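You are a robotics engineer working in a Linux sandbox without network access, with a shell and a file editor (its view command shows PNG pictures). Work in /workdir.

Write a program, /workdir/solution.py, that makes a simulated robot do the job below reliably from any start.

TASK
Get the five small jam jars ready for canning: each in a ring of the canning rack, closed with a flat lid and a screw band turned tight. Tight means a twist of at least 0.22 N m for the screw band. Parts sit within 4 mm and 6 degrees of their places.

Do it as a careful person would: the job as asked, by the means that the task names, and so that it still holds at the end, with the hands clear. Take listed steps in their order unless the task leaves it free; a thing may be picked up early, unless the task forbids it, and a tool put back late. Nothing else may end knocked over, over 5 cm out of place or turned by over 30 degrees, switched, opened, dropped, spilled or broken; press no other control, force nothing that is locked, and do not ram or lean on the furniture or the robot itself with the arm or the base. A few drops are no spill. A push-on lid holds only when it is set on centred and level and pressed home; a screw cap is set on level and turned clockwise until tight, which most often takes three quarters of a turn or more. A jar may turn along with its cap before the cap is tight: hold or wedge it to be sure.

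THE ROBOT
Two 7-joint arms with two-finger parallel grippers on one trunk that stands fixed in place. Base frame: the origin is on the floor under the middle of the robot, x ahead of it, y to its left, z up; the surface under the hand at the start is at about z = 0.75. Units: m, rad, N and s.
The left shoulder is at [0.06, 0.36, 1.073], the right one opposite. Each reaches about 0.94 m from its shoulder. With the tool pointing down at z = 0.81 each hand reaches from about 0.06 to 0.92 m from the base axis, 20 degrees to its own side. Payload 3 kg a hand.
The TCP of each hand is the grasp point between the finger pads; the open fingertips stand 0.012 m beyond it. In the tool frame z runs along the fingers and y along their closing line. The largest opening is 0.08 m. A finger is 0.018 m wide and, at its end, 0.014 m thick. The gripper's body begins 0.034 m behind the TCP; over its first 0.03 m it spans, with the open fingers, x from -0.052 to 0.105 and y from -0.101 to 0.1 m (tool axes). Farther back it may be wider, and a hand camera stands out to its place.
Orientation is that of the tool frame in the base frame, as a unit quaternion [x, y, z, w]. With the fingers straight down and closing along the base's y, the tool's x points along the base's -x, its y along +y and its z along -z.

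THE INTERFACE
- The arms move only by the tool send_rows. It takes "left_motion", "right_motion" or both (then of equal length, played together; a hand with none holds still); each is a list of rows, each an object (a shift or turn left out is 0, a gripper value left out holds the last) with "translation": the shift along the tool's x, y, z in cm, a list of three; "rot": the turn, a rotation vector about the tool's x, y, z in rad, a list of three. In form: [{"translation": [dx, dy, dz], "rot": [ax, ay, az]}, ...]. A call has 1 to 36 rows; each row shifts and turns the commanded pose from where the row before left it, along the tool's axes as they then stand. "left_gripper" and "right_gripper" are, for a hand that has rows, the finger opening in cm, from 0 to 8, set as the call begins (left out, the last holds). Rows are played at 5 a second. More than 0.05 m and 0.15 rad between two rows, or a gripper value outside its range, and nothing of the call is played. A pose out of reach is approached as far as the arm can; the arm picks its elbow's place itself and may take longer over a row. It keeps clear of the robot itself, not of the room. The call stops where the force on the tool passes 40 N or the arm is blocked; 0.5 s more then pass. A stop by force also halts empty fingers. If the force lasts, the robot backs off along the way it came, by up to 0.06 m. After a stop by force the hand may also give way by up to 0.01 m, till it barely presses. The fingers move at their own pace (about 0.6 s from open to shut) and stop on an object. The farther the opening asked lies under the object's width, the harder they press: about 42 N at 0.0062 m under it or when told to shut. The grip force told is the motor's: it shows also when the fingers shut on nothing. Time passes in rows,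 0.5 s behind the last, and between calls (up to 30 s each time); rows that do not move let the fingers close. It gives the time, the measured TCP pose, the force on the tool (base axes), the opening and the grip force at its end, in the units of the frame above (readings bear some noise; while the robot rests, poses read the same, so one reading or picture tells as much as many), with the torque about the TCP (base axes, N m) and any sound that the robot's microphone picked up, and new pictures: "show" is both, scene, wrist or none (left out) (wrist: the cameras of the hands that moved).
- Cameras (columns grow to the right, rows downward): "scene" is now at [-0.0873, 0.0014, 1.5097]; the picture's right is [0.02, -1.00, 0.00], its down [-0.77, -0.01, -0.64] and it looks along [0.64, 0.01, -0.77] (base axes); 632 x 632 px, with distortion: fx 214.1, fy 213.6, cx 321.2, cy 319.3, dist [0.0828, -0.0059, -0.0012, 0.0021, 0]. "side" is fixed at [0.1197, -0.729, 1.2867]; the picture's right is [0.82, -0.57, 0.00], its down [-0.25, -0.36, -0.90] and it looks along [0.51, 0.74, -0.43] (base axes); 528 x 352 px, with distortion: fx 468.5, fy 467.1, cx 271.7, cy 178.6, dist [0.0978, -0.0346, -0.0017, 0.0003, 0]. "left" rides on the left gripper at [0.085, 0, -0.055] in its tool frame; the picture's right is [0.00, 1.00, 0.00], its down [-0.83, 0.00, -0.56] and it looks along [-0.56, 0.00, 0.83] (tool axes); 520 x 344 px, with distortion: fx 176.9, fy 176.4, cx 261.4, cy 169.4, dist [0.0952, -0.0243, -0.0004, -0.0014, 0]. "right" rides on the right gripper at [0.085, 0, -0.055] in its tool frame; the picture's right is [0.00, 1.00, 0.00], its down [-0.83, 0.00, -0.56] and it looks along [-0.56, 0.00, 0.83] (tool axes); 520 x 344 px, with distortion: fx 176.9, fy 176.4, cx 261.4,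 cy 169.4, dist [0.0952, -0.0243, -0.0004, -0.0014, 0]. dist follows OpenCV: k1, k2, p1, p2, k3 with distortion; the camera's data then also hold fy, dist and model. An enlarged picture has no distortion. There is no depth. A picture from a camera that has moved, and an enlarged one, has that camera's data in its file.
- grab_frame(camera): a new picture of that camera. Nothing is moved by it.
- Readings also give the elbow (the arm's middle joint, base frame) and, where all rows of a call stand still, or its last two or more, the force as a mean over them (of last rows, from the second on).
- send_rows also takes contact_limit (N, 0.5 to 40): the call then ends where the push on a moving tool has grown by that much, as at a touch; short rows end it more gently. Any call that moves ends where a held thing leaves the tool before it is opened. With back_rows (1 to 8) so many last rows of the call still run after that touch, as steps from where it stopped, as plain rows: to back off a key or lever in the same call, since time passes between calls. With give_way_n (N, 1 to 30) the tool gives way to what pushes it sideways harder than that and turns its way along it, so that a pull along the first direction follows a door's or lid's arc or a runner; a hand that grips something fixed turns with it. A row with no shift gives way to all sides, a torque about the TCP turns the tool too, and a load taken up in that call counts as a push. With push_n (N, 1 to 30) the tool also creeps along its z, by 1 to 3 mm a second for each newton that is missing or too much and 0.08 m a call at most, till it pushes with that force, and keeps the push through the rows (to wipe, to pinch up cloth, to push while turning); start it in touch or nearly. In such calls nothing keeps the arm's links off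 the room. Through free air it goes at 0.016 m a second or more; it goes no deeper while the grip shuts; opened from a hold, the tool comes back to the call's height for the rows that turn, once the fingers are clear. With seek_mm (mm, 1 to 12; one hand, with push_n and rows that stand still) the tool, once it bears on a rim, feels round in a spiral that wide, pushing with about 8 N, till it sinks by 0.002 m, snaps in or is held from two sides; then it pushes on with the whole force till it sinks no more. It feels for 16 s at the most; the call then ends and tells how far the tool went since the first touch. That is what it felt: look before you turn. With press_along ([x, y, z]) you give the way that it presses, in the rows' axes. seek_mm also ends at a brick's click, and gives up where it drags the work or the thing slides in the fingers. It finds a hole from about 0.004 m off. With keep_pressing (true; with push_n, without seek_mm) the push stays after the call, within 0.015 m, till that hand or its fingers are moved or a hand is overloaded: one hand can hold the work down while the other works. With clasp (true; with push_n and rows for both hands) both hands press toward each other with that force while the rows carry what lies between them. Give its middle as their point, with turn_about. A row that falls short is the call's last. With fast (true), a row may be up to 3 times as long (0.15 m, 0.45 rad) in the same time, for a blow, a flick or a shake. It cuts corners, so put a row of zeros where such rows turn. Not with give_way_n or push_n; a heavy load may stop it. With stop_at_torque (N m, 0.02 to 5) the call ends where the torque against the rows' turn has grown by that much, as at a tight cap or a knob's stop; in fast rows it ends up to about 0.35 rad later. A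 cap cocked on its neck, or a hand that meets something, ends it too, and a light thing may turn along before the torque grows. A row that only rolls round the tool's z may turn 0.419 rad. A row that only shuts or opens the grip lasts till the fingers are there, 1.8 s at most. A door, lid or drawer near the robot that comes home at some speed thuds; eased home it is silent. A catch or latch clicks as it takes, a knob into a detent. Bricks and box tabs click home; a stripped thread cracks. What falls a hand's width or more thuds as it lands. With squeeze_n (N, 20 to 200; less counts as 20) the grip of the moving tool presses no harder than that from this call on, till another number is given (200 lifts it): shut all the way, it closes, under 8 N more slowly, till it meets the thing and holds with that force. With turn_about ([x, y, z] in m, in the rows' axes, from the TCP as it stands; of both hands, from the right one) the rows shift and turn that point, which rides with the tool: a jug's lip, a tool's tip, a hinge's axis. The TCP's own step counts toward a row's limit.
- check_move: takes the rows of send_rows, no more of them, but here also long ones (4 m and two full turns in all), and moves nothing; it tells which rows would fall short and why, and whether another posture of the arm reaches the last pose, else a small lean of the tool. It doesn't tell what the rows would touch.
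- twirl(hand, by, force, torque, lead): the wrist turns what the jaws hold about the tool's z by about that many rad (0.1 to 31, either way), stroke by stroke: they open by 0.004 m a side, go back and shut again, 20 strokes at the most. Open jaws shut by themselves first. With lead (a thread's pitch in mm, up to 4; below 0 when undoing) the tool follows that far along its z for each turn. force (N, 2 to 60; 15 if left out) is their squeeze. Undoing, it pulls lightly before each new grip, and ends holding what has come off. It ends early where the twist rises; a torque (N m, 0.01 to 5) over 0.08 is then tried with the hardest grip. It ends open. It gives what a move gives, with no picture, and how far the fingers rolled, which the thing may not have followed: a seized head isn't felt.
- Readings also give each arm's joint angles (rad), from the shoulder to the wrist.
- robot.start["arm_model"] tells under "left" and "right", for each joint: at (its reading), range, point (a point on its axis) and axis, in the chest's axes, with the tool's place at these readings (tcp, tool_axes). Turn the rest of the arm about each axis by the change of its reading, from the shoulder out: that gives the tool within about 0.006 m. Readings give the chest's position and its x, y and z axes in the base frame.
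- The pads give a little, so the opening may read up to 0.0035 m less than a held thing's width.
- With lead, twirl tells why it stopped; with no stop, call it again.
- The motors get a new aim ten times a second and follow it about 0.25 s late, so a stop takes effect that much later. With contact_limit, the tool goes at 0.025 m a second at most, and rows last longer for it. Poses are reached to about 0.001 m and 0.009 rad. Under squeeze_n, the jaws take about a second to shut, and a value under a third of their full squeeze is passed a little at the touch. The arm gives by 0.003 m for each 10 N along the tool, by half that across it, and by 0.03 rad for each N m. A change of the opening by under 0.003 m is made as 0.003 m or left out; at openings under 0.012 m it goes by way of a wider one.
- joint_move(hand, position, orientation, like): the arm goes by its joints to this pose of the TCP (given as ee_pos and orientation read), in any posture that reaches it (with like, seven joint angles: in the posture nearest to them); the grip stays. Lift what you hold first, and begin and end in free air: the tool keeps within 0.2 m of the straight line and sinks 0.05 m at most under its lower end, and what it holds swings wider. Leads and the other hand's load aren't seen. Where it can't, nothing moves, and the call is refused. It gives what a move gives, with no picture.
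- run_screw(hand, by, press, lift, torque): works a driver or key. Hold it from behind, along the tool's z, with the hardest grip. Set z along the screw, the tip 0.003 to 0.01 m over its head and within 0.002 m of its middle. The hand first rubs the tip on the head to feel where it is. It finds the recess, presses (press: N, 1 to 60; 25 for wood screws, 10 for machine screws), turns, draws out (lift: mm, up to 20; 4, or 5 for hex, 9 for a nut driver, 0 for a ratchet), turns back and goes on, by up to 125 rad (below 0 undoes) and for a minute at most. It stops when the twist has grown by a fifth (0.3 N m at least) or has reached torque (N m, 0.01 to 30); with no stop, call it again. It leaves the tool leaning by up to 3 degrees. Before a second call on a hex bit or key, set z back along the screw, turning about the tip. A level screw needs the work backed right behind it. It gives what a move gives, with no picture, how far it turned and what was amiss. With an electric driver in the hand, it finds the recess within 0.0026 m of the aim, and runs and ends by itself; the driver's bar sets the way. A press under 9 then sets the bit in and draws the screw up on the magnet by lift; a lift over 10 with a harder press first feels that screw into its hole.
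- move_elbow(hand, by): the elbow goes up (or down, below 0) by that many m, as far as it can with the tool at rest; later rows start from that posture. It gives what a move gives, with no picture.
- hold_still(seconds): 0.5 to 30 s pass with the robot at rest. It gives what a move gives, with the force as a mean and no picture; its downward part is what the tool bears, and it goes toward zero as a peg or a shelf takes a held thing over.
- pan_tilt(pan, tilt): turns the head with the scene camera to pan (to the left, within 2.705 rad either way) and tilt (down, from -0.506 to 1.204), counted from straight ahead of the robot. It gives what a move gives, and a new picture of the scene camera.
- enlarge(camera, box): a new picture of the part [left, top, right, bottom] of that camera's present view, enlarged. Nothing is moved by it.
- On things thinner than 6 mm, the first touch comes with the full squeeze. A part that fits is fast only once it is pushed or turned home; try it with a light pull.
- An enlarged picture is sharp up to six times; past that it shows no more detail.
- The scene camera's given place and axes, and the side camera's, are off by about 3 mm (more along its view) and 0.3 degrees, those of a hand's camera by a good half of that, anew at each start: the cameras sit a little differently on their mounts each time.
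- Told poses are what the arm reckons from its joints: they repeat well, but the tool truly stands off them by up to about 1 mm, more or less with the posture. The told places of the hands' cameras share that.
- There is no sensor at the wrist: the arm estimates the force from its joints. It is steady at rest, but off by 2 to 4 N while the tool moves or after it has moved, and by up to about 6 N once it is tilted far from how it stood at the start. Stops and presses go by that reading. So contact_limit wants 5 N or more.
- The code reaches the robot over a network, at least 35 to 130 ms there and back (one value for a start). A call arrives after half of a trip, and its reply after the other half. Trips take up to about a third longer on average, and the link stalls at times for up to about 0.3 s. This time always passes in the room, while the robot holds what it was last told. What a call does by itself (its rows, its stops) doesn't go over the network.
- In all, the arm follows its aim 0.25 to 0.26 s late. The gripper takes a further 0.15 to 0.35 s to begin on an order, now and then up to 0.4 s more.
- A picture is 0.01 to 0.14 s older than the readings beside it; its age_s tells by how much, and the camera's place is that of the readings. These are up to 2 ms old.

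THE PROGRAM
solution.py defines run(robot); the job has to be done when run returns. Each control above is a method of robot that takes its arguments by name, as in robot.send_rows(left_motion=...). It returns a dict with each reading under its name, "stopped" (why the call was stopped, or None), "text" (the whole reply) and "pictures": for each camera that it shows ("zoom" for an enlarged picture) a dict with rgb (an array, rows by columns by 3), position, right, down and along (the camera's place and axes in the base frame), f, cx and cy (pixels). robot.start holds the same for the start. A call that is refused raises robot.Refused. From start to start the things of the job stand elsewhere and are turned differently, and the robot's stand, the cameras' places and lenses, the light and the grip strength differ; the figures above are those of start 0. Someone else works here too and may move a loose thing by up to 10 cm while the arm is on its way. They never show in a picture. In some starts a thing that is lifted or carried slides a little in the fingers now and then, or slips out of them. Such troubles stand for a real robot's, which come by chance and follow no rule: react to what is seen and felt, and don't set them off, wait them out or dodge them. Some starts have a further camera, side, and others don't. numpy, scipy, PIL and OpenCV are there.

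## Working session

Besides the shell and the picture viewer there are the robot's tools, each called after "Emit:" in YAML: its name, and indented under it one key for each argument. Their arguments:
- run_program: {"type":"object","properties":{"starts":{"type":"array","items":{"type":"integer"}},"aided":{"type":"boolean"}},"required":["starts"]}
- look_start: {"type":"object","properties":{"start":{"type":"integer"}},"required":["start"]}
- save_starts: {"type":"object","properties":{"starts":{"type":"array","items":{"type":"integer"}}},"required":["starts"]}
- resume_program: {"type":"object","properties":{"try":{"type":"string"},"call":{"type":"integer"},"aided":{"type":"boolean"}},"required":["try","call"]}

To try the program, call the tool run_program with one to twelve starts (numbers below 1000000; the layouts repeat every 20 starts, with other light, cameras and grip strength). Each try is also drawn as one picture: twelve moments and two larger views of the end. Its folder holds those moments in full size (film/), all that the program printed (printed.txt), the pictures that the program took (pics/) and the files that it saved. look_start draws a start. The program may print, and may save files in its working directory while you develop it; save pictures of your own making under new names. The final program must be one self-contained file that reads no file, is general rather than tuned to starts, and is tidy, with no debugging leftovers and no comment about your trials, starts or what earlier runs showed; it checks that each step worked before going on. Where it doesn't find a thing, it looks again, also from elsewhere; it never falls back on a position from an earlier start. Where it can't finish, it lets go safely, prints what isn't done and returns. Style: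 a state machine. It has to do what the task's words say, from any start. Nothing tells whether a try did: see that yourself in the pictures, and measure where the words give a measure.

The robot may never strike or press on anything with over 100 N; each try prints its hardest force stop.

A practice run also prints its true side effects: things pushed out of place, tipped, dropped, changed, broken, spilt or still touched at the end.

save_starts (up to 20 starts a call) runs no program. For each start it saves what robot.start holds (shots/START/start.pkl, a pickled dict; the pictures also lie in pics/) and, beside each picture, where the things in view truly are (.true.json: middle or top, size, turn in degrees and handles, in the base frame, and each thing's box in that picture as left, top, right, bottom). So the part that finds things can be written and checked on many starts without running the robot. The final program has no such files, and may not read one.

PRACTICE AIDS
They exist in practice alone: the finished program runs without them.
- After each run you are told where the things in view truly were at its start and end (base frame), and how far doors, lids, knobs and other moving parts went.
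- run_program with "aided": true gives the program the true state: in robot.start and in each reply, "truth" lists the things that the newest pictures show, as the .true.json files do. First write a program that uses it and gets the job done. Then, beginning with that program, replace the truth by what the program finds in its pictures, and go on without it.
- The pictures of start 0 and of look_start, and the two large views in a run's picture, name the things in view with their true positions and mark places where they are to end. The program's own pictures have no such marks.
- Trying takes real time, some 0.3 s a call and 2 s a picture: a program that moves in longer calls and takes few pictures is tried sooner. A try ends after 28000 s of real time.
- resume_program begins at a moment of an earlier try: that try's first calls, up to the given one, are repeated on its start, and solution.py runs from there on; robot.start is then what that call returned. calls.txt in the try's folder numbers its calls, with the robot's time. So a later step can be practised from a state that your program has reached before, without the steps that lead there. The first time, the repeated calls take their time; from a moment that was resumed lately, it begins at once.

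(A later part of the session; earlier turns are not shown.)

```bash
cd /workdir && wc -l src/*.py && cat src/a_head.py && cat src/d_close.py
```

```text
  145 src/a_head.py
  217 src/b_vision.py
  236 src/c_survey.py
  114 src/d_close.py
  217 src/e_hand.py
  605 src/f_job.py
 1534 total
"""Closes five jam jars with lid and screw band and stands them in the canning rack.

Each jar is brought to a free spot on the table, gets its lid and band there, is tightened
between both hands and then goes into the farthest free ring.  The head camera finds the
things, the hand cameras measure them.  Units are m, rad, N and s in the base frame.
"""
import itertools
from dataclasses import dataclass, replace

import cv2
import numpy as np
from scipy.spatial.transform import Rotation

# The workplace.  A part's own frame lies in the middle of its underside, z along its axis.
TABLE = 0.75
BOARD = TABLE + 0.012
LID_STAND = BOARD + 0.017
JARS = 5
JAR_RADIUS, JAR_HEIGHT, CLOSED_HEIGHT = 0.028, 0.074, 0.0775
THREAD_PITCH = 0.005
LID_RADIUS, LID_HEIGHT, LID_SEAT = 0.024, 0.004, 0.072
BAND_RADIUS, BAND_HEIGHT, BAND_SEAT = 0.0275, 0.015, 0.0625
RACK_RADIUS, RACK_FLOOR, RING_TOP, RING_CIRCLE = 0.112, 0.003, 0.025, 0.074

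EYE = np.eye(3)
UP = EYE[2]
DEG = np.pi / 180


# ---------------------------------------------------------------- geometry

def turn(vector):
    return Rotation.from_rotvec(vector).as_matrix()


def turn_between(R0, R1):
    """The rotation vector that takes R0 to R1, in R0's axes."""
    return Rotation.from_matrix(R0.T @ R1).as_rotvec()


def norm(v):
    return np.linalg.norm(v, axis=-1)


def unit(v):
    return v / (norm(v)[..., None] + 1e-12)


def level(angle):
    return np.array([np.cos(angle), np.sin(angle), 0.0])


def bearing(v):
    return np.arctan2(v[1], v[0])


def at_height(p, z):
    return np.array([p[0], p[1], z])


def swing(a, b):
    """The shortest rotation that takes direction a to direction b."""
    axis = np.cross(a, b)
    return turn(unit(axis) * np.arctan2(norm(axis), a @ b))


def ramp(x, low, high):
    return np.clip((x - low) / (high - low), 0, 1)


def steps(count, whole=2 * np.pi):
    return np.arange(count) * whole / count


@dataclass(eq=False)
class Pose:
    p: np.ndarray
    R: np.ndarray
    quality: float = 0.0

    @property
    def axis(self):
        return self.R[:, 2]

    @property
    def tilt(self):
        return np.arccos(np.clip(self.axis[2], -1, 1))

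    @property
    def lies(self):
        return self.tilt > 45 * DEG

    def point(self, height):
        return self.p + height * self.axis

    def moved(self, shift):
        return Pose(self.p + shift, self.R, self.quality)

    def then(self, other):
        return Pose(self.p + self.R @ other.p, self.R @ other.R, other.quality)

    def inverse(self):
        return Pose(-self.R.T @ self.p, self.R.T, self.quality)

    def upright(self):
        return Pose(self.p, swing(self.axis, UP) @ self.R, self.quality)


@dataclass(frozen=True)
class Part:
    """A kind of part and how it is taken: the TCP's height over its underside, the width read, the opening."""
    name: str
    radius: float
    height: float
    grip_height: float
    width: float
    opening: float


OPEN_JAR = Part("open jar", JAR_RADIUS, JAR_HEIGHT, 0.050, 0.0555, 0.074)
LIDDED_JAR = replace(OPEN_JAR, name="jar with a lid", height=LID_SEAT + LID_HEIGHT)
CLOSED_JAR = replace(OPEN_JAR, name="closed jar", height=CLOSED_HEIGHT)
JAR_BY_BAND = replace(CLOSED_JAR, grip_height=0.076, width=0.0538, opening=0.068)
JAR_KINDS = (CLOSED_JAR, LIDDED_JAR, OPEN_JAR)
LID = Part("lid", LID_RADIUS, LID_HEIGHT, 0.011, 0.047, 0.062)
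FLAT_LID = replace(LID, grip_height=0.0125)
BAND = Part("band", BAND_RADIUS, BAND_HEIGHT, BAND_HEIGHT, 0.0538, 0.066)


@dataclass(eq=False)
class Thing:
    """A part on the table.  Of a jar that does not stand, the survey knows only the middle."""
    part: Part
    pose: Pose
    stands: bool = True

    @property
    def middle(self):
        return self.pose.point(self.part.height / 2)

    def bounds(self):
        """The radius and the top of an upright cylinder that holds it."""
        if not self.stands:
            return 0.046, self.middle[2] + 0.05
        return self.part.radius, self.pose.p[2] + self.part.height + self.part.radius * np.sin(self.pose.tilt)


# ---------------------------------------------------------------- close looks with a hand camera

SEEN = 0.33           # the least quality of a fit that counts as found
FAINTLY_SEEN = 0.2    # the same, of a part that is known to be there
ON_SIDE = [turn(a * UP) @ turn(np.pi / 2 * EYE[1]) for a in steps(72)]
TIPS = [EYE] + [turn(8 * DEG * level(a)) for a in steps(4)]


def on_floors(p, floors, turns=(EYE,)):
    return [Pose(at_height(p, z), R) for z in floors for R in turns]


def stood_up(pose, height):
    """The upright pose that has the same point at this height."""
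    return Pose(pose.point(height) - height * UP, EYE, pose.quality)


def kind_shown(view, jar):
    """The kind of jar, from the gold of a band or the red of jam at this one's top."""
    def colours(image, *curves):
        return view.sample(image, view.project(np.vstack(curves)[:, :3] @ jar.R.T + jar.p))

    eye = jar.R.T @ (view.eye - jar.p)
    band = [near_side(circle(0.027, BAND_SEAT + BAND_HEIGHT / 2, 24), eye)]
    if unit(eye - CLOSED_HEIGHT * UP)[2] > 0.3 or len(band[0]) == 0:
        band.append(circle(0.0232, CLOSED_HEIGHT, 24))
    if np.mean(colours(view.hue, *band) < -0.35) > 0.5:
        return CLOSED_JAR
    mouth = colours(view.redness, *(circle(radius, JAR_HEIGHT, 16) for radius in (0.005, 0.01, 0.014)))
    return OPEN_JAR if jar.lies or np.percentile(mouth, 85) > 0.38 else LIDDED_JAR


def first_sure(view, span, attempts):
    """Tries one (part, outline, guesses, freedom) after the other, until a fit leaves no doubt.  Gives the best."""
    found = []
    for part, outline, guesses, freedom in attempts:
        for pose in view.fits(outline, guesses, span, freedom, keep=8):
            if part in JAR_KINDS and kind_shown(view, pose) != part:
                pose.quality = 0.0
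            found.append(Thing(part, pose))
        if any(thing.pose.quality > (0.55 if thing.part == OPEN_JAR else 0.44) for thing in found):
            break
    return max(found, key=lambda thing: thing.pose.quality)


def flat_attempts(thing, floors):
    part, outline = thing.part, lid_top if thing.part == LID else band_top
    yield part, outline, on_floors(thing.middle, floors), TILTED
    for z in floors:
        yield part, outline, centred(at_height(thing.middle, z + part.height / 2 + 0.007), part.height, LEANS), TILTED


def standing_attempts(jar, floor, freedom):
    attempts = [(OPEN_JAR, jar_mouth, on_floors(jar.middle, [floor], spun([EYE], 12)), freedom),
                (LIDDED_JAR, lidded_top, on_floors(jar.middle, [floor], TIPS), TILTED),
                (CLOSED_JAR, closed_top, on_floors(jar.middle, [floor, floor + 0.006]), freedom)]
    return sorted(attempts, key=lambda attempt: attempt[0] != jar.part)


def jar_attempts(jar):
    for floor in sorted((TABLE, BOARD, BOARD + RING_TOP), key=lambda z: abs(z - jar.pose.p[2])):
        leaning, lying = (at_height(jar.middle, floor + z) for z in (0.043, JAR_RADIUS))
        yield from standing_attempts(jar, floor, TILTED)
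        yield OPEN_JAR, jar_mouth, centred(leaning, JAR_HEIGHT, spun(LEANS, 4)), TILTED
        yield OPEN_JAR, jar_side, centred(lying, JAR_HEIGHT, spun(ON_SIDE[::2], 4)), TUMBLED
        yield CLOSED_JAR, closed_top, centred(leaning, JAR_HEIGHT, LEANS), TILTED
        yield CLOSED_JAR, closed_side, centred(lying, JAR_HEIGHT, ON_SIDE), TUMBLED


def find(view, thing):
    """The thing as it shows near its known place, however it lies."""
    if thing.part in JAR_KINDS:
        return first_sure(view, 0.033, jar_attempts(thing))
    return first_sure(view, 0.033, flat_attempts(thing, (LID_STAND, BOARD, TABLE) if thing.part == LID else (BOARD, TABLE)))


def on_its_floor(thing):
    """An upright thing's pose, with the height of what it stands on where that is plain."""
    p = stood_up(thing.pose, thing.part.height).p
    over = 0.009 if thing.part == CLOSED_JAR else 0.003
    return Pose(next((at_height(p, z) for z in (LID_STAND, BOARD, TABLE) if -0.003 < p[2] - z < over), p), EYE)


def with_thread_start(view, jar):
    """The fit with the thread's ends in their places, which makes its height exact."""
    screwed = (Pose(jar.point(THREAD_PITCH * a / (2 * np.pi)), jar.R @ turn(a * UP)) for a in steps(18) - np.pi)
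    return best(view.refine(jar_mouth, pose, FLAT) for pose in screwed)


def find_standing_jar(view, jar):
    seen = first_sure(view, 0.025, standing_attempts(jar, TABLE, FLAT))
    if seen.pose.quality < SEEN:
        seen = first_sure(view, 0.025, standing_attempts(jar, TABLE, TILTED))
    elif seen.part == OPEN_JAR:
        seen.pose = with_thread_start(view, seen.pose)
    return Thing(seen.part, stood_up(seen.pose, seen.part.height))


def find_neck(view, jar):
    return view.locate(jar_neck, [Pose(jar.pose.p, R) for R in spun([EYE], 12)], 0.012, LEVEL)


def find_near(view, outline, guess, span=0.008, rises=(0.0,)):
    """A part that is about where it is expected, but may have shifted or tipped."""
    return view.locate(outline, [Pose(guess.p + z * UP, R @ guess.R) for z in rises for R in TIPS], span, TILTED, keep=8)


def stands_in_ring(view, place):
    jar = find_near(view, closed_top, Pose(place, EYE), 0.012, (0.0, RING_TOP - RACK_FLOOR))
    off = jar.point(CLOSED_HEIGHT) - place - CLOSED_HEIGHT * UP
    return (jar.quality > FAINTLY_SEEN and kind_shown(view, jar) == CLOSED_JAR and jar.tilt < 8 * DEG
            and abs(off[2]) < 0.013 and norm(off[:2]) < 0.016)
```

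```bash
cd /workdir && cat src/b_vision.py
```

```text
# ---------------------------------------------------------------- outlines of the parts
# An outline takes the camera's place in the part's frame and gives the visible curves as
# rows of (point, tangent, kind of curve).

EDGE, BRIGHT_LINE = 0, 1


def circle(radius, z, count=48, middle=0.0, turns=1.0, rise=0.0, kind=EDGE):
    a = np.arange(int(count * turns)) * 2 * np.pi / count
    out = np.c_[np.cos(a), np.sin(a), 0 * a]
    points = middle + radius * out + np.outer(z + rise * a / (2 * np.pi), UP)
    return np.c_[points, np.cross(UP, out), 0 * a + kind]


def facing(curve, eye):
    return np.sum(np.cross(curve[:, 3:6], UP) * unit(eye - curve[:, :3]), axis=1)


def near_side(curve, eye):
    return curve[facing(curve, eye) > 0.15]


def flanks(radius, low, high, count, eye):
    spread = np.arccos(min(1.0, radius / norm(eye[:2])))
    return np.array([[*(radius * level(bearing(eye) + side * spread) + z * UP), *UP, EDGE]
                     for side in (-1, 1) for z in np.linspace(low, high, count)])


def around(radius, first=0.0):
    return [radius * level(a + first) for a in steps(JARS)]


def jar_mouth(eye):
    """The white thread, without the part of it that the jam hides."""
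    thread = circle(0.0233, 0.0638, 72, turns=1.4, rise=THREAD_PITCH, kind=BRIGHT_LINE)
    toward, climb = facing(thread, eye), unit(eye - thread[:, :3])[:, 2]
    over_jam = thread[:, 2] + 0.002 * climb / np.maximum(-toward, 1e-3) > 0.0675
    return thread[(toward > 0) | (over_jam & (climb > 0.2))]


def jar_neck(eye):
    return near_side(jar_mouth(eye), eye)


def jar_body(eye):
    return np.vstack([flanks(JAR_RADIUS, 0.005, 0.052, 20, eye), near_side(circle(0.027, 0.002), eye)])


def jar_side(eye):
    return np.vstack([jar_mouth(eye), jar_body(eye), flanks(0.0225, 0.062, 0.073, 4, eye)])


def lid_top(eye):
    return np.vstack([circle(LID_RADIUS, LID_HEIGHT, 64), circle(0.01895, LID_HEIGHT, 32),
                      circle(0.0169, 0.0033, 24), circle(0.0068, 0.0042, 8)])


def band_top(eye):
    return np.vstack([circle(0.0261, BAND_HEIGHT, 64), circle(0.0203, BAND_HEIGHT, 64),
                      near_side(circle(0.0271, 0.001), eye)])


def raised(outline, height, eye):
    return outline(eye - height * UP) + np.r_[height * UP, 0, 0, 0, 0]


def lidded_top(eye):
    return raised(lid_top, LID_SEAT, eye)


def closed_top(eye):
    return raised(band_top, BAND_SEAT, eye)


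def closed_side(eye):
    rims = [near_side(circle(0.0268, z), eye) for z in (BAND_SEAT, CLOSED_HEIGHT)]
    return np.vstack([jar_body(eye), flanks(0.0268, BAND_SEAT, CLOSED_HEIGHT, 8, eye)] + rims)


def rack_plate(eye):
    holes = [0.0] + around(0.030, np.pi / JARS) + around(0.094, np.pi / JARS)
    return np.vstack([circle(RACK_RADIUS, RACK_FLOOR, 96)] + [circle(0.0057, RACK_FLOOR, 10, h) for h in holes])


# How far a fit may move from its guess: x, y, z and the turns about x, y, z.
LEVEL = (0.1, 0.1, 0.001, 1e-6, 1e-6, 1e-6)
FLAT = (0.1, 0.1, 0.02, 1e-6, 1e-6, 1e-6)
TILTED = (0.1, 0.1, 0.02, 0.3, 0.3, 1e-6)
SWIVELLED = (0.1, 0.1, 0.003, 1e-6, 1e-6, 1.0)
TUMBLED = (0.1, 0.1, 0.02, 0.1, 0.1, 1.0)
FAINT = 0.02
LEANS = [turn(16 * DEG * level(a)) for a in steps(8)]


# ---------------------------------------------------------------- pictures

def blur(image, sigma):
    return cv2.GaussianBlur(image, (0, 0), sigma)


class View:
    """An undistorted picture with its camera, in which outlines are found."""

    def __init__(self, picture, shift=0.0):
        self.rgb = picture["rgb"].astype(np.float32)
        self.eye = np.array(picture["position"]) + shift
        self.axes = Rotation.from_matrix([picture["right"], picture["down"], picture["along"]]).as_matrix()
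        self.focus = picture["f"]
        self.middle = np.array([picture["cx"], picture["cy"]])
        self.light = blur(self.rgb.mean(axis=2), 8) + 8
        red, green, blue = np.log(blur(self.rgb, 1) + 6).transpose(2, 0, 1)
        self.hue, self.warmth, self.redness, self.green = red - 2 * green + blue, red - blue, red - green, green
        self.tensors = {}

    def project(self, points):
        d = (points - self.eye) @ self.axes.T
        return self.middle + self.focus * d[..., :2] / np.maximum(d[..., 2:], 1e-3)

    def on_plane(self, pixels, z):
        rays = (pixels - self.middle) / self.focus @ self.axes[:2] + self.axes[2]
        return self.eye + rays * (z - self.eye[2]) / np.minimum(rays[..., 2:], -1e-3)

    @staticmethod
    def sample(image, pixels):
        grid = pixels.reshape(-1, pixels.shape[-2], 2).astype(np.float32)
        return cv2.remap(image, grid, None, cv2.INTER_LINEAR).reshape(pixels.shape[:-1] + image.shape[2:])

    def tensor(self, kind, sigma):
        """The local line or edge contrast as a 2 x 2 tensor for each pixel."""
        key = (kind, round(sigma, 1))
        if key not in self.tensors:
            if kind == BRIGHT_LINE:
                blue = blur(self.rgb[..., 2], sigma) * sigma ** 2 / 4
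                parts = [-cv2.Sobel(blue, -1, *order) / self.light for order in ((2, 0), (1, 1), (0, 2))]
            else:
                soft = blur(self.rgb, sigma) * np.hypot(sigma, 1) / 8
                gx, gy = (cv2.Sobel(soft, -1, *order) / self.light[..., None] for order in ((1, 0), (0, 1)))
                parts = [(a * b).mean(axis=2) for a, b in ((gx, gx), (gx, gy), (gy, gy))]
            self.tensors[key] = np.dstack(parts).astype(np.float32)
        return self.tensors[key]

    def contrast(self, pixels, normals, kinds, per_mm, coarse=False):
        """How strongly a curve with these normals shows at these pixels."""
        result = np.zeros(pixels.shape[:-1])
        for kind in np.unique(kinds):
            chosen = kinds == kind
            width = (0.8 if coarse else 0.5) if kind == BRIGHT_LINE else (0.6 if coarse else 0.2)
            t = self.sample(self.tensor(kind, max(0.8, round(width * per_mm * 4) / 4)), pixels[..., chosen, :])
            nx, ny = normals[chosen].T
            across = t[..., 0] * nx * nx + 2 * t[..., 1] * nx * ny + t[..., 2] * ny * ny
            along = abs(t[..., 0] + t[..., 2] - across)
            result[..., chosen] = across - along if kind == BRIGHT_LINE else np.sqrt(abs(across)) - np.sqrt(along)
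        return np.maximum(result, 0)

    def curves(self, outline, pose):
        rows = outline(pose.R.T @ (self.eye - pose.p))
        points = rows[:, :3] @ pose.R.T + pose.p
        pixels = self.project(points)
        tangents = unit(self.project(points + 1e-4 * rows[:, 3:6] @ pose.R.T) - pixels)
        per_mm = self.focus / max((points.mean(axis=0) - self.eye) @ self.axes[2], 0.03) / 1000
        return points, pixels, tangents[:, ::-1] * [1, -1], rows[:, 6], per_mm

    def search(self, outline, guess, span):
        """Slides the outline about level, and gives the pose where it shows best."""
        points, _, normals, kinds, per_mm = self.curves(outline, guess)
        line = np.linspace(-span, span, 2 * int(span / 0.0015) + 1)
        shifts = np.stack(np.meshgrid(line, line, [0.0]), axis=-1).reshape(-1, 3)
        c = self.contrast(self.project(points[::2] + shifts[:, None]), normals[::2], kinds[::2], per_mm, True)
        scores = (c / (c + 3 * FAINT)).mean(axis=1)
        return Pose(guess.p + shifts[scores.argmax()], guess.R, scores.max())

    def refine(self, outline, pose, freedom):
        """Draws the outline onto the curves next to it; the quality is the share that lies on them."""
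        stiffness, moved = 1 / np.square(freedom), np.zeros(6)
        for reach_mm in (2.5, 2.5, 2, 1.5, 1.5, 1, 1, 0.7, 0.7):
            points, pixels, normals, kinds, per_mm = self.curves(outline, pose)
            d = np.linspace(-1, 1, 21) * max(reach_mm * per_mm, 2)
            c = self.contrast(pixels + d[:, None, None] * normals, normals, kinds, per_mm)
            i = np.arange(len(points))
            k = np.clip((c / (c + 4 * FAINT) * np.exp(-(d / d[-1]) ** 2)[:, None]).argmax(axis=0), 1, 19)
            for _ in range(3):
                k = np.clip(k + np.argmax([c[k - 1, i], c[k, i], c[k + 1, i]], axis=0) - 1, 1, 19)
            before, peak, after = c[k - 1, i], c[k, i], c[k + 1, i]
            found = peak >= np.maximum(before, after)
            bend = np.minimum(2 * (before - 2 * peak + after), -1e-9)
            offset = d[k] + found * (d[1] - d[0]) * (before - after) / bend
            weight = found * peak / (peak + FAINT) / (1 + (offset / (0.35 * d[-1])) ** 2) ** 2
            pivot = points.mean(axis=0)
            ways = [*EYE] + [np.cross(axis, points - pivot) for axis in EYE]
            J = np.array([np.sum((self.project(points + 1e-5 * way) - pixels) * normals, axis=1) for way in ways]) / 1e-5
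            step = np.linalg.solve((J * weight) @ J.T + np.diag(stiffness), J @ (weight * offset) - stiffness * moved)
            moved += step
            Q = turn(step[3:])
            pose = Pose(pivot + Q @ (pose.p - pivot) + step[:3], Q @ pose.R, weight.mean())
        return pose

    def fits(self, outline, guesses, span, freedom, keep):
        found = sorted((self.search(outline, guess, span) for guess in guesses), key=lambda f: -f.quality)
        return [self.refine(outline, f, freedom) for f in found[:keep]]

    def locate(self, outline, guesses, span, freedom, keep=4):
        return best(self.fits(outline, guesses, span, freedom, keep))


def best(poses):
    return max(poses, key=lambda pose: pose.quality)


def centred(middle, height, turns):
    """Poses of a part of this height with its middle at this point."""
    return [Pose(middle - R[:, 2] * height / 2, R) for R in turns]


def spun(turns, count):
    return [R @ turn(a * UP) for R in turns for a in steps(count)]
```

```bash
cd /workdir && sed -n 1,320p src/f_job.py
```

```text
# ---------------------------------------------------------------- the job

@dataclass(eq=False)
class Load:
    """What a hand holds, how it sits there, and the hand's pose at which it may be let go."""
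    thing: Thing
    grip: Part
    in_hand: Pose
    refuge: Pose

    @property
    def tilt(self):
        return np.arctan2(self.in_hand.axis[0], -self.in_hand.axis[2])

    def points(self):
        """Points on its outside, with room for it to slide down in the fingers."""
        rims = np.vstack([circle(self.grip.radius, z, 12)[:, :3] for z in (-0.012, self.grip.height)])
        return rims @ self.in_hand.R.T + self.in_hand.p


@dataclass(eq=False)
class Plan:
    hand: Hand
    grip: Part
    pose: Pose
    tilt: float
    cost: float


LOOK_BACK = 0.07        # from a part's top back along the tool to the TCP, when looking at it
OVER_ALL = 0.865        # an empty hand travels with all of it above this
SWING_HEIGHT = 0.94     # of the TCP, for a move by the joints
OVERLAP = -0.008        # a gap at which the margins around things are used up
FRONT = 0.49            # nearer than this the table is for working on
GRIP_TILTS = np.array([0, 8, -8, 16, -16, 24, -24, 32]) * DEG
LYING_TILTS = np.array([66, 70, -90, -110]) * DEG   # the last two can only move a lying jar, not stand it up
SCREW_PUSH = 10
TWIST = 0.33            # aimed at; the task asks for 0.22
MAX_TROUBLES = 25
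MAX_SEARCHES = 3
MAX_TIME = 3600


class Job:
    """The state machine.  Each state does one step, checks it and names the next state."""

    def __init__(self, robot):
        self.robot = robot
        self.readings = dict(robot.start)
        self.left, self.right = (Hand(robot, side, self.readings) for side in ("left", "right"))
        self.hands = (self.left, self.right)
        self.seen = self.head_lens = self.jar = None
        self.misses = []
        self.troubles = self.searches = self.jars_done = 0

    def run(self):
        state = self.survey
        while state is not None and self.troubles < MAX_TROUBLES + 5:
            give_up = self.troubles >= MAX_TROUBLES or self.readings["time_s"] > MAX_TIME
            if give_up and state in (self.survey, self.take_lid, self.check_lid, self.take_band):
                state = self.finish
            try:
                state = state()
            except Exception as trouble:
                self.note(trouble)
                state = self.recover
        if self.jars_done == JARS:
            print("All five jars stand closed in the rack.")
        else:
            print(f"Not done: {JARS - self.jars_done} of the jars are not closed and in the rack.")

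    def note(self, trouble):
        print("Trouble:", trouble)
        self.troubles += 1

    # ------------------------------------------------------------ states

    def survey(self):
        """Looks over the table with the head camera."""
        for hand in self.hands:
            self.park(hand)
        if self.head_lens is None:
            self.head_lens = self.robot.pan_tilt(pan=0.0, tilt=0.8)["pictures"]["scene"]
        f, cx, cy = (self.head_lens[key] for key in ("f", "cx", "cy"))
        boxes = [[int(v) for v in (cx + f * u, cy - f * 0.27, cx + f * (u + 0.6), cy + f * 0.33)] for u in (-0.8, -0.3, 0.2)]
        pictures = [self.robot.enlarge(camera="scene", box=box)["pictures"]["zoom"] for box in boxes]
        seen = Survey(View(stitch(pictures)), self.seen)
        if seen.rack.quality < 0.15:
            raise Trouble("the rack does not show")
        self.seen = seen
        all_show = len(seen.racked) == self.jars_done and self.jars_done + len(seen.all(*JAR_KINDS)) >= JARS
        return self.choose_jar if all_show else self.inspect

    def inspect(self):
        """Sees from close by which rings hold a closed jar all the way down, and which jars lie on the rack."""
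        seated, astray = [], []
        for place in ring_places(self.seen.rack):
            view = self.look_at(self.left, place + 0.04 * UP, 0.06)
            if stands_in_ring(view, place):
                seated.append(place)
                continue
            jar = find(view, Thing(CLOSED_JAR, Pose(place + 0.012 * UP, EYE)))
            if jar.pose.quality > SEEN and not any_near(jar.middle, [other.middle for other in astray], 0.04):
                astray.append(Thing(jar.part, jar.pose, stands=False))
        astray = [jar for jar in astray if not any_near(jar.middle, seated, 0.04)]
        taken = seated + [jar.middle for jar in astray]
        self.seen.things = astray + [thing for thing in self.seen.things if not any_near(thing.middle, taken, 0.045)]
        if len(seated) < self.jars_done:
            self.note("a jar does not stand in its ring")
        self.seen.racked, self.jars_done = seated, len(seated)
        return self.choose_jar

    def choose_jar(self):
        """A jar that is begun comes first, then one that is in the way."""
        if self.jars_done == JARS:
            return self.finish
        self.jar = self.choose(JAR_KINDS, lambda jar: JAR_KINDS.index(jar.part) + norm((jar.middle - [0.4, 0, 0])[:2]))
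        return self.search if self.jar is None else self.fetch_jar

    def fetch_jar(self):
        """Stands the jar upright on a free spot in front of the board."""
        if not (self.jar.stands and self.good_work_spot(self.jar.pose.p)):
            plan = self.approach(self.hands, self.jar)
            self.take(plan, self.jar)
            self.set_down(plan.hand, self.work_spot(plan.hand))
            if not self.jar.stands:
                return self.survey
        self.calibrate(self.right)
        self.see_jar(self.right, (-45, 45, -125)[self.missed(self.jar.middle) % 3] * DEG)
        return {OPEN_JAR: self.take_lid, LIDDED_JAR: self.check_lid, CLOSED_JAR: self.screw}[self.jar.part]

    def take_lid(self):
        lid = self.choose([LID], lambda lid: -lid.middle[1])
        if lid is None:
            return self.search
        self.take(self.approach(self.hands, lid), lid)
        return self.put_lid if self.right.load else self.hand_over

    def put_lid(self):
        """Lets the lid go with the fingertips just over the jar's rim."""
        hand = self.right
        self.hover(hand, lid_top, hand.roll(hand.pose))
        seat = self.holding_at(hand, self.jar.pose.point(LID_SEAT))
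        seat.p[2] = self.jar.pose.p[2] + JAR_HEIGHT + FINGERTIP + 0.0012 + 0.009 * norm(seat.axis[:2])
        hand.move(seat.moved(0.004 * UP), step=0.02)
        hand.settle(seat, 0.0006)
        self.release(hand)
        self.jar.part = LIDDED_JAR
        return self.check_lid

    def check_lid(self):
        """A lid that sits askew is taken off and put on again."""
        hand = self.right
        self.travel(hand, hand.upright(self.jar.pose.point(JAR_HEIGHT + 0.05), hand.roll(hand.pose)), LID.opening)
        view = hand.look(self.jar.pose.point(JAR_HEIGHT), 0.05)
        lid = Thing(LID, find_near(view, lid_top, self.jar.pose.moved(LID_SEAT * UP), 0.018))
        if lid.pose.quality < SEEN:
            raise Trouble("the lid is not on the jar")
        neck = find_neck(view, self.jar)
        if neck.quality > 0.55:
            self.note_jar(neck)
        if lid.pose.tilt < 4.5 * DEG and any_near(lid.middle, [self.jar.pose.p], 0.003):
            return self.take_band
        self.note("the lid sits askew")
        self.take(self.plan([hand], LID, lid.pose, self.room(self.jar), [0.0], hand.roll(hand.pose)), lid)
        self.jar.part = OPEN_JAR
        return self.put_lid

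    def take_band(self):
        band = self.choose([BAND], lambda band: band.middle[0] - 0.3 * band.middle[1])
        if band is None:
            return self.search
        plan = self.approach(self.hands, band)
        self.take(plan, band)
        return self.put_band if self.right.load and not plan.tilt else self.hand_over

    def hand_over(self):
        """Lays a lid or band down where the right hand can take it straight from above."""
        hand = self.right if self.right.load else self.left
        part = hand.load.thing.part
        self.set_down(hand, self.free_spot())
        return self.take_lid if part == LID else self.take_band

    def put_band(self):
        hand = self.right
        self.hover(hand, band_top, MAX_ROLL)
        seat = self.holding_at(hand, self.jar.pose.point(BAND_SEAT))
        above = seat.moved((LID_SEAT + LID_HEIGHT + 0.003 - BAND_SEAT) * UP)
        hand.move(above, step=0.02)
        hand.settle(above)
        if hand.feel(seat, 0.01, 6, 0.002) > 0.0115:
            raise Trouble("the band does not go over the lid")
        self.jar.part = CLOSED_JAR
        self.stroke(hand, 2 * MAX_ROLL)
        return self.screw

    def screw(self):
        """Runs the band down until it sinks no more and takes the jar along."""
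        hand = self.right
        for _ in range(5):
            band = self.see_band(hand, MAX_ROLL)
            angle = max(0, band.p[2] - TABLE - BAND_SEAT) * 2 * np.pi / THREAD_PITCH + 60 * DEG
            self.close_on(hand, BAND, Thing(BAND, band), hand.upright(band.point(BAND.grip_height), MAX_ROLL))
            self.stroke(hand, min(angle, 2 * MAX_ROLL))
            if angle < 2 * MAX_ROLL:
                return self.tighten
        raise Trouble("the band does not run down")

    def tighten(self):
        """Lifts the jar by its band, holds it with the left hand and twists."""
        top, side = self.right, self.left
        roll = 125 * DEG - top.middle_yaw(self.jar.pose.p)
        self.see_band(top, roll)
        spot = self.jar.pose.p
        hold = self.side_hold(spot)
        ready = Pose(hold.point(-0.14), hold.R)
        self.travel(side, ready, MAX_OPENING)
        self.close_on(top, JAR_BY_BAND, self.jar, top.upright(self.jar.pose.point(JAR_BY_BAND.grip_height), roll))
        self.seen.things.remove(self.jar)
        top.move(top.pose.moved((hold.p[2] - 0.027 - TABLE) * UP), step=0.025)
        try:
            side.move(Pose(hold.point(-0.045), hold.R))
            if side.feel(hold, 0.003, 10, 0.005) > 0.003:
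                raise Trouble("the left hand met the jar")
            tight = self.twist(top, side)
        finally:
            side.grip(MAX_OPENING)
            side.move(ready)
        self.set_down(top, spot)
        if not tight:
            raise Trouble("the band is not tight")
        return self.rack

    def rack(self):
        """Stands the closed jar in the farthest free ring."""
        free = [p for p in ring_places(self.seen.rack) if not any_near(p, self.seen.racked, 0.03)]
        goal = max(free, key=lambda p: p[0] - self.missed(p))
        into = self.plan(self.hands, JAR_BY_BAND, Pose(goal, EYE), self.room(self.jar))
        hand = into.hand
        self.calibrate(hand)
        place = min(ring_places(self.see_rack(hand)), key=lambda p: norm(p - goal))
        into = self.plan([hand], JAR_BY_BAND, Pose(place, EYE), self.room(self.jar))
        self.take(self.approach([hand], self.jar, JAR_BY_BAND, [into.tilt], hand.roll(into.pose)), self.jar)
        self.carry(hand, into.pose.moved((RING_TOP + 0.008) * UP))
        self.measure_load(hand, hand.look([hand.pose.p, place], 0.045), closed_top, trusted=0.5)
        seat = self.holding_at(hand, place)
        hand.move(seat.moved((RING_TOP + 0.001) * UP))
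        hand.settle(seat.moved((RING_TOP + 0.001) * UP))
        if hand.feel(seat.moved(-0.004 * UP), 0.008) > 0.012:
            raise Trouble("the jar does not go into its ring")
        self.release(hand)
        hand.move(Pose(hand.pose.point(-0.04), hand.pose.R))
        self.misses = []
        self.jars_done += 1
        return self.survey

    def search(self):
        """Looks for what the head camera does not show, with the hand cameras over the table."""
        self.searches += 1
        if self.searches > MAX_SEARCHES:
            return self.finish
        self.seen.things = [thing for thing in self.seen.things if self.missed(thing.middle) < 3]
        self.misses = []
        for hand in self.hands:
            for x, y in ((0.47, 0.42), (0.76, 0.42), (0.76, 0.05), (0.47, 0.05)):
                self.seen.add(self.look_at(hand, np.array([x, hand.sign * y, TABLE]), 0.15))
        return self.choose_jar

    def recover(self):
        """Frees both hands.  What they still hold goes back to where it came from."""
        for hand in sorted(self.hands, key=lambda hand: hand.load is not None):
            if hand.load is not None and hand.loaded:
                try:
                    self.carry(hand, hand.load.refuge.moved(0.02 * UP))
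                except Trouble as trouble:
                    self.note(trouble)
            if hand.load is not None and hand.loaded:
                hand.feel(hand.pose.moved(-0.15 * UP), 0)
            hand.load = None
            if not hand.parked:
                hand.grip(hand.opening + (0.016 if hand.loaded else 0.008))
                hand.send(hand.rows([Pose(hand.pose.point(-0.05), hand.pose.R)]))
        return self.survey

    def finish(self):
        for hand in self.hands:
            self.park(hand)

    # ------------------------------------------------------------ choosing

    def room(self, apart_from=None):
        return Room(self.seen, apart_from)

    def missed(self, p):
        """How often a step has failed at this place."""
        return sum(any_near(p, [miss], 0.04) for miss in self.misses)

    def choose(self, parts, cost):
        """The cheapest thing of these kinds.  One in front comes sooner, one where steps have failed later."""
        things = [thing for thing in self.seen.all(*parts) if self.missed(thing.middle) < 3]
        return min(things, key=lambda t: cost(t) + self.missed(t.middle) - 0.8 * (t.middle[0] < FRONT), default=None)

    def side_hold(self, spot):
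        """The left hand's pose for holding a jar that has been lifted off this spot."""
        return Pose(at_height(spot, TABLE + 0.118), turn(-95 * DEG * UP) @ turn(-85 * DEG * EYE[1]) @ DOWN)

    def elbow_room(self, spot, apart_from=None):
        return min((norm((t.middle - spot)[:2]) - 0.11 for t in self.seen.things if t is not apart_from), default=1.0)

    def work_room(self, spot):
        hold, points, room = self.side_hold(spot), hand_points(MAX_OPENING), self.room(self.jar)
        return min(self.elbow_room(spot, self.jar), self.seen.off_board(spot) - JAR_RADIUS,
                   *(room.clearance(Pose(hold.point(back), hold.R), points) for back in np.linspace(0, -0.14, 5)))

    def good_work_spot(self, p):
        return 0.36 < p[0] < 0.45 and -0.19 < p[1] < 0.11 and self.work_room(at_height(p, TABLE)) > 0

    def work_spot(self, hand):
```

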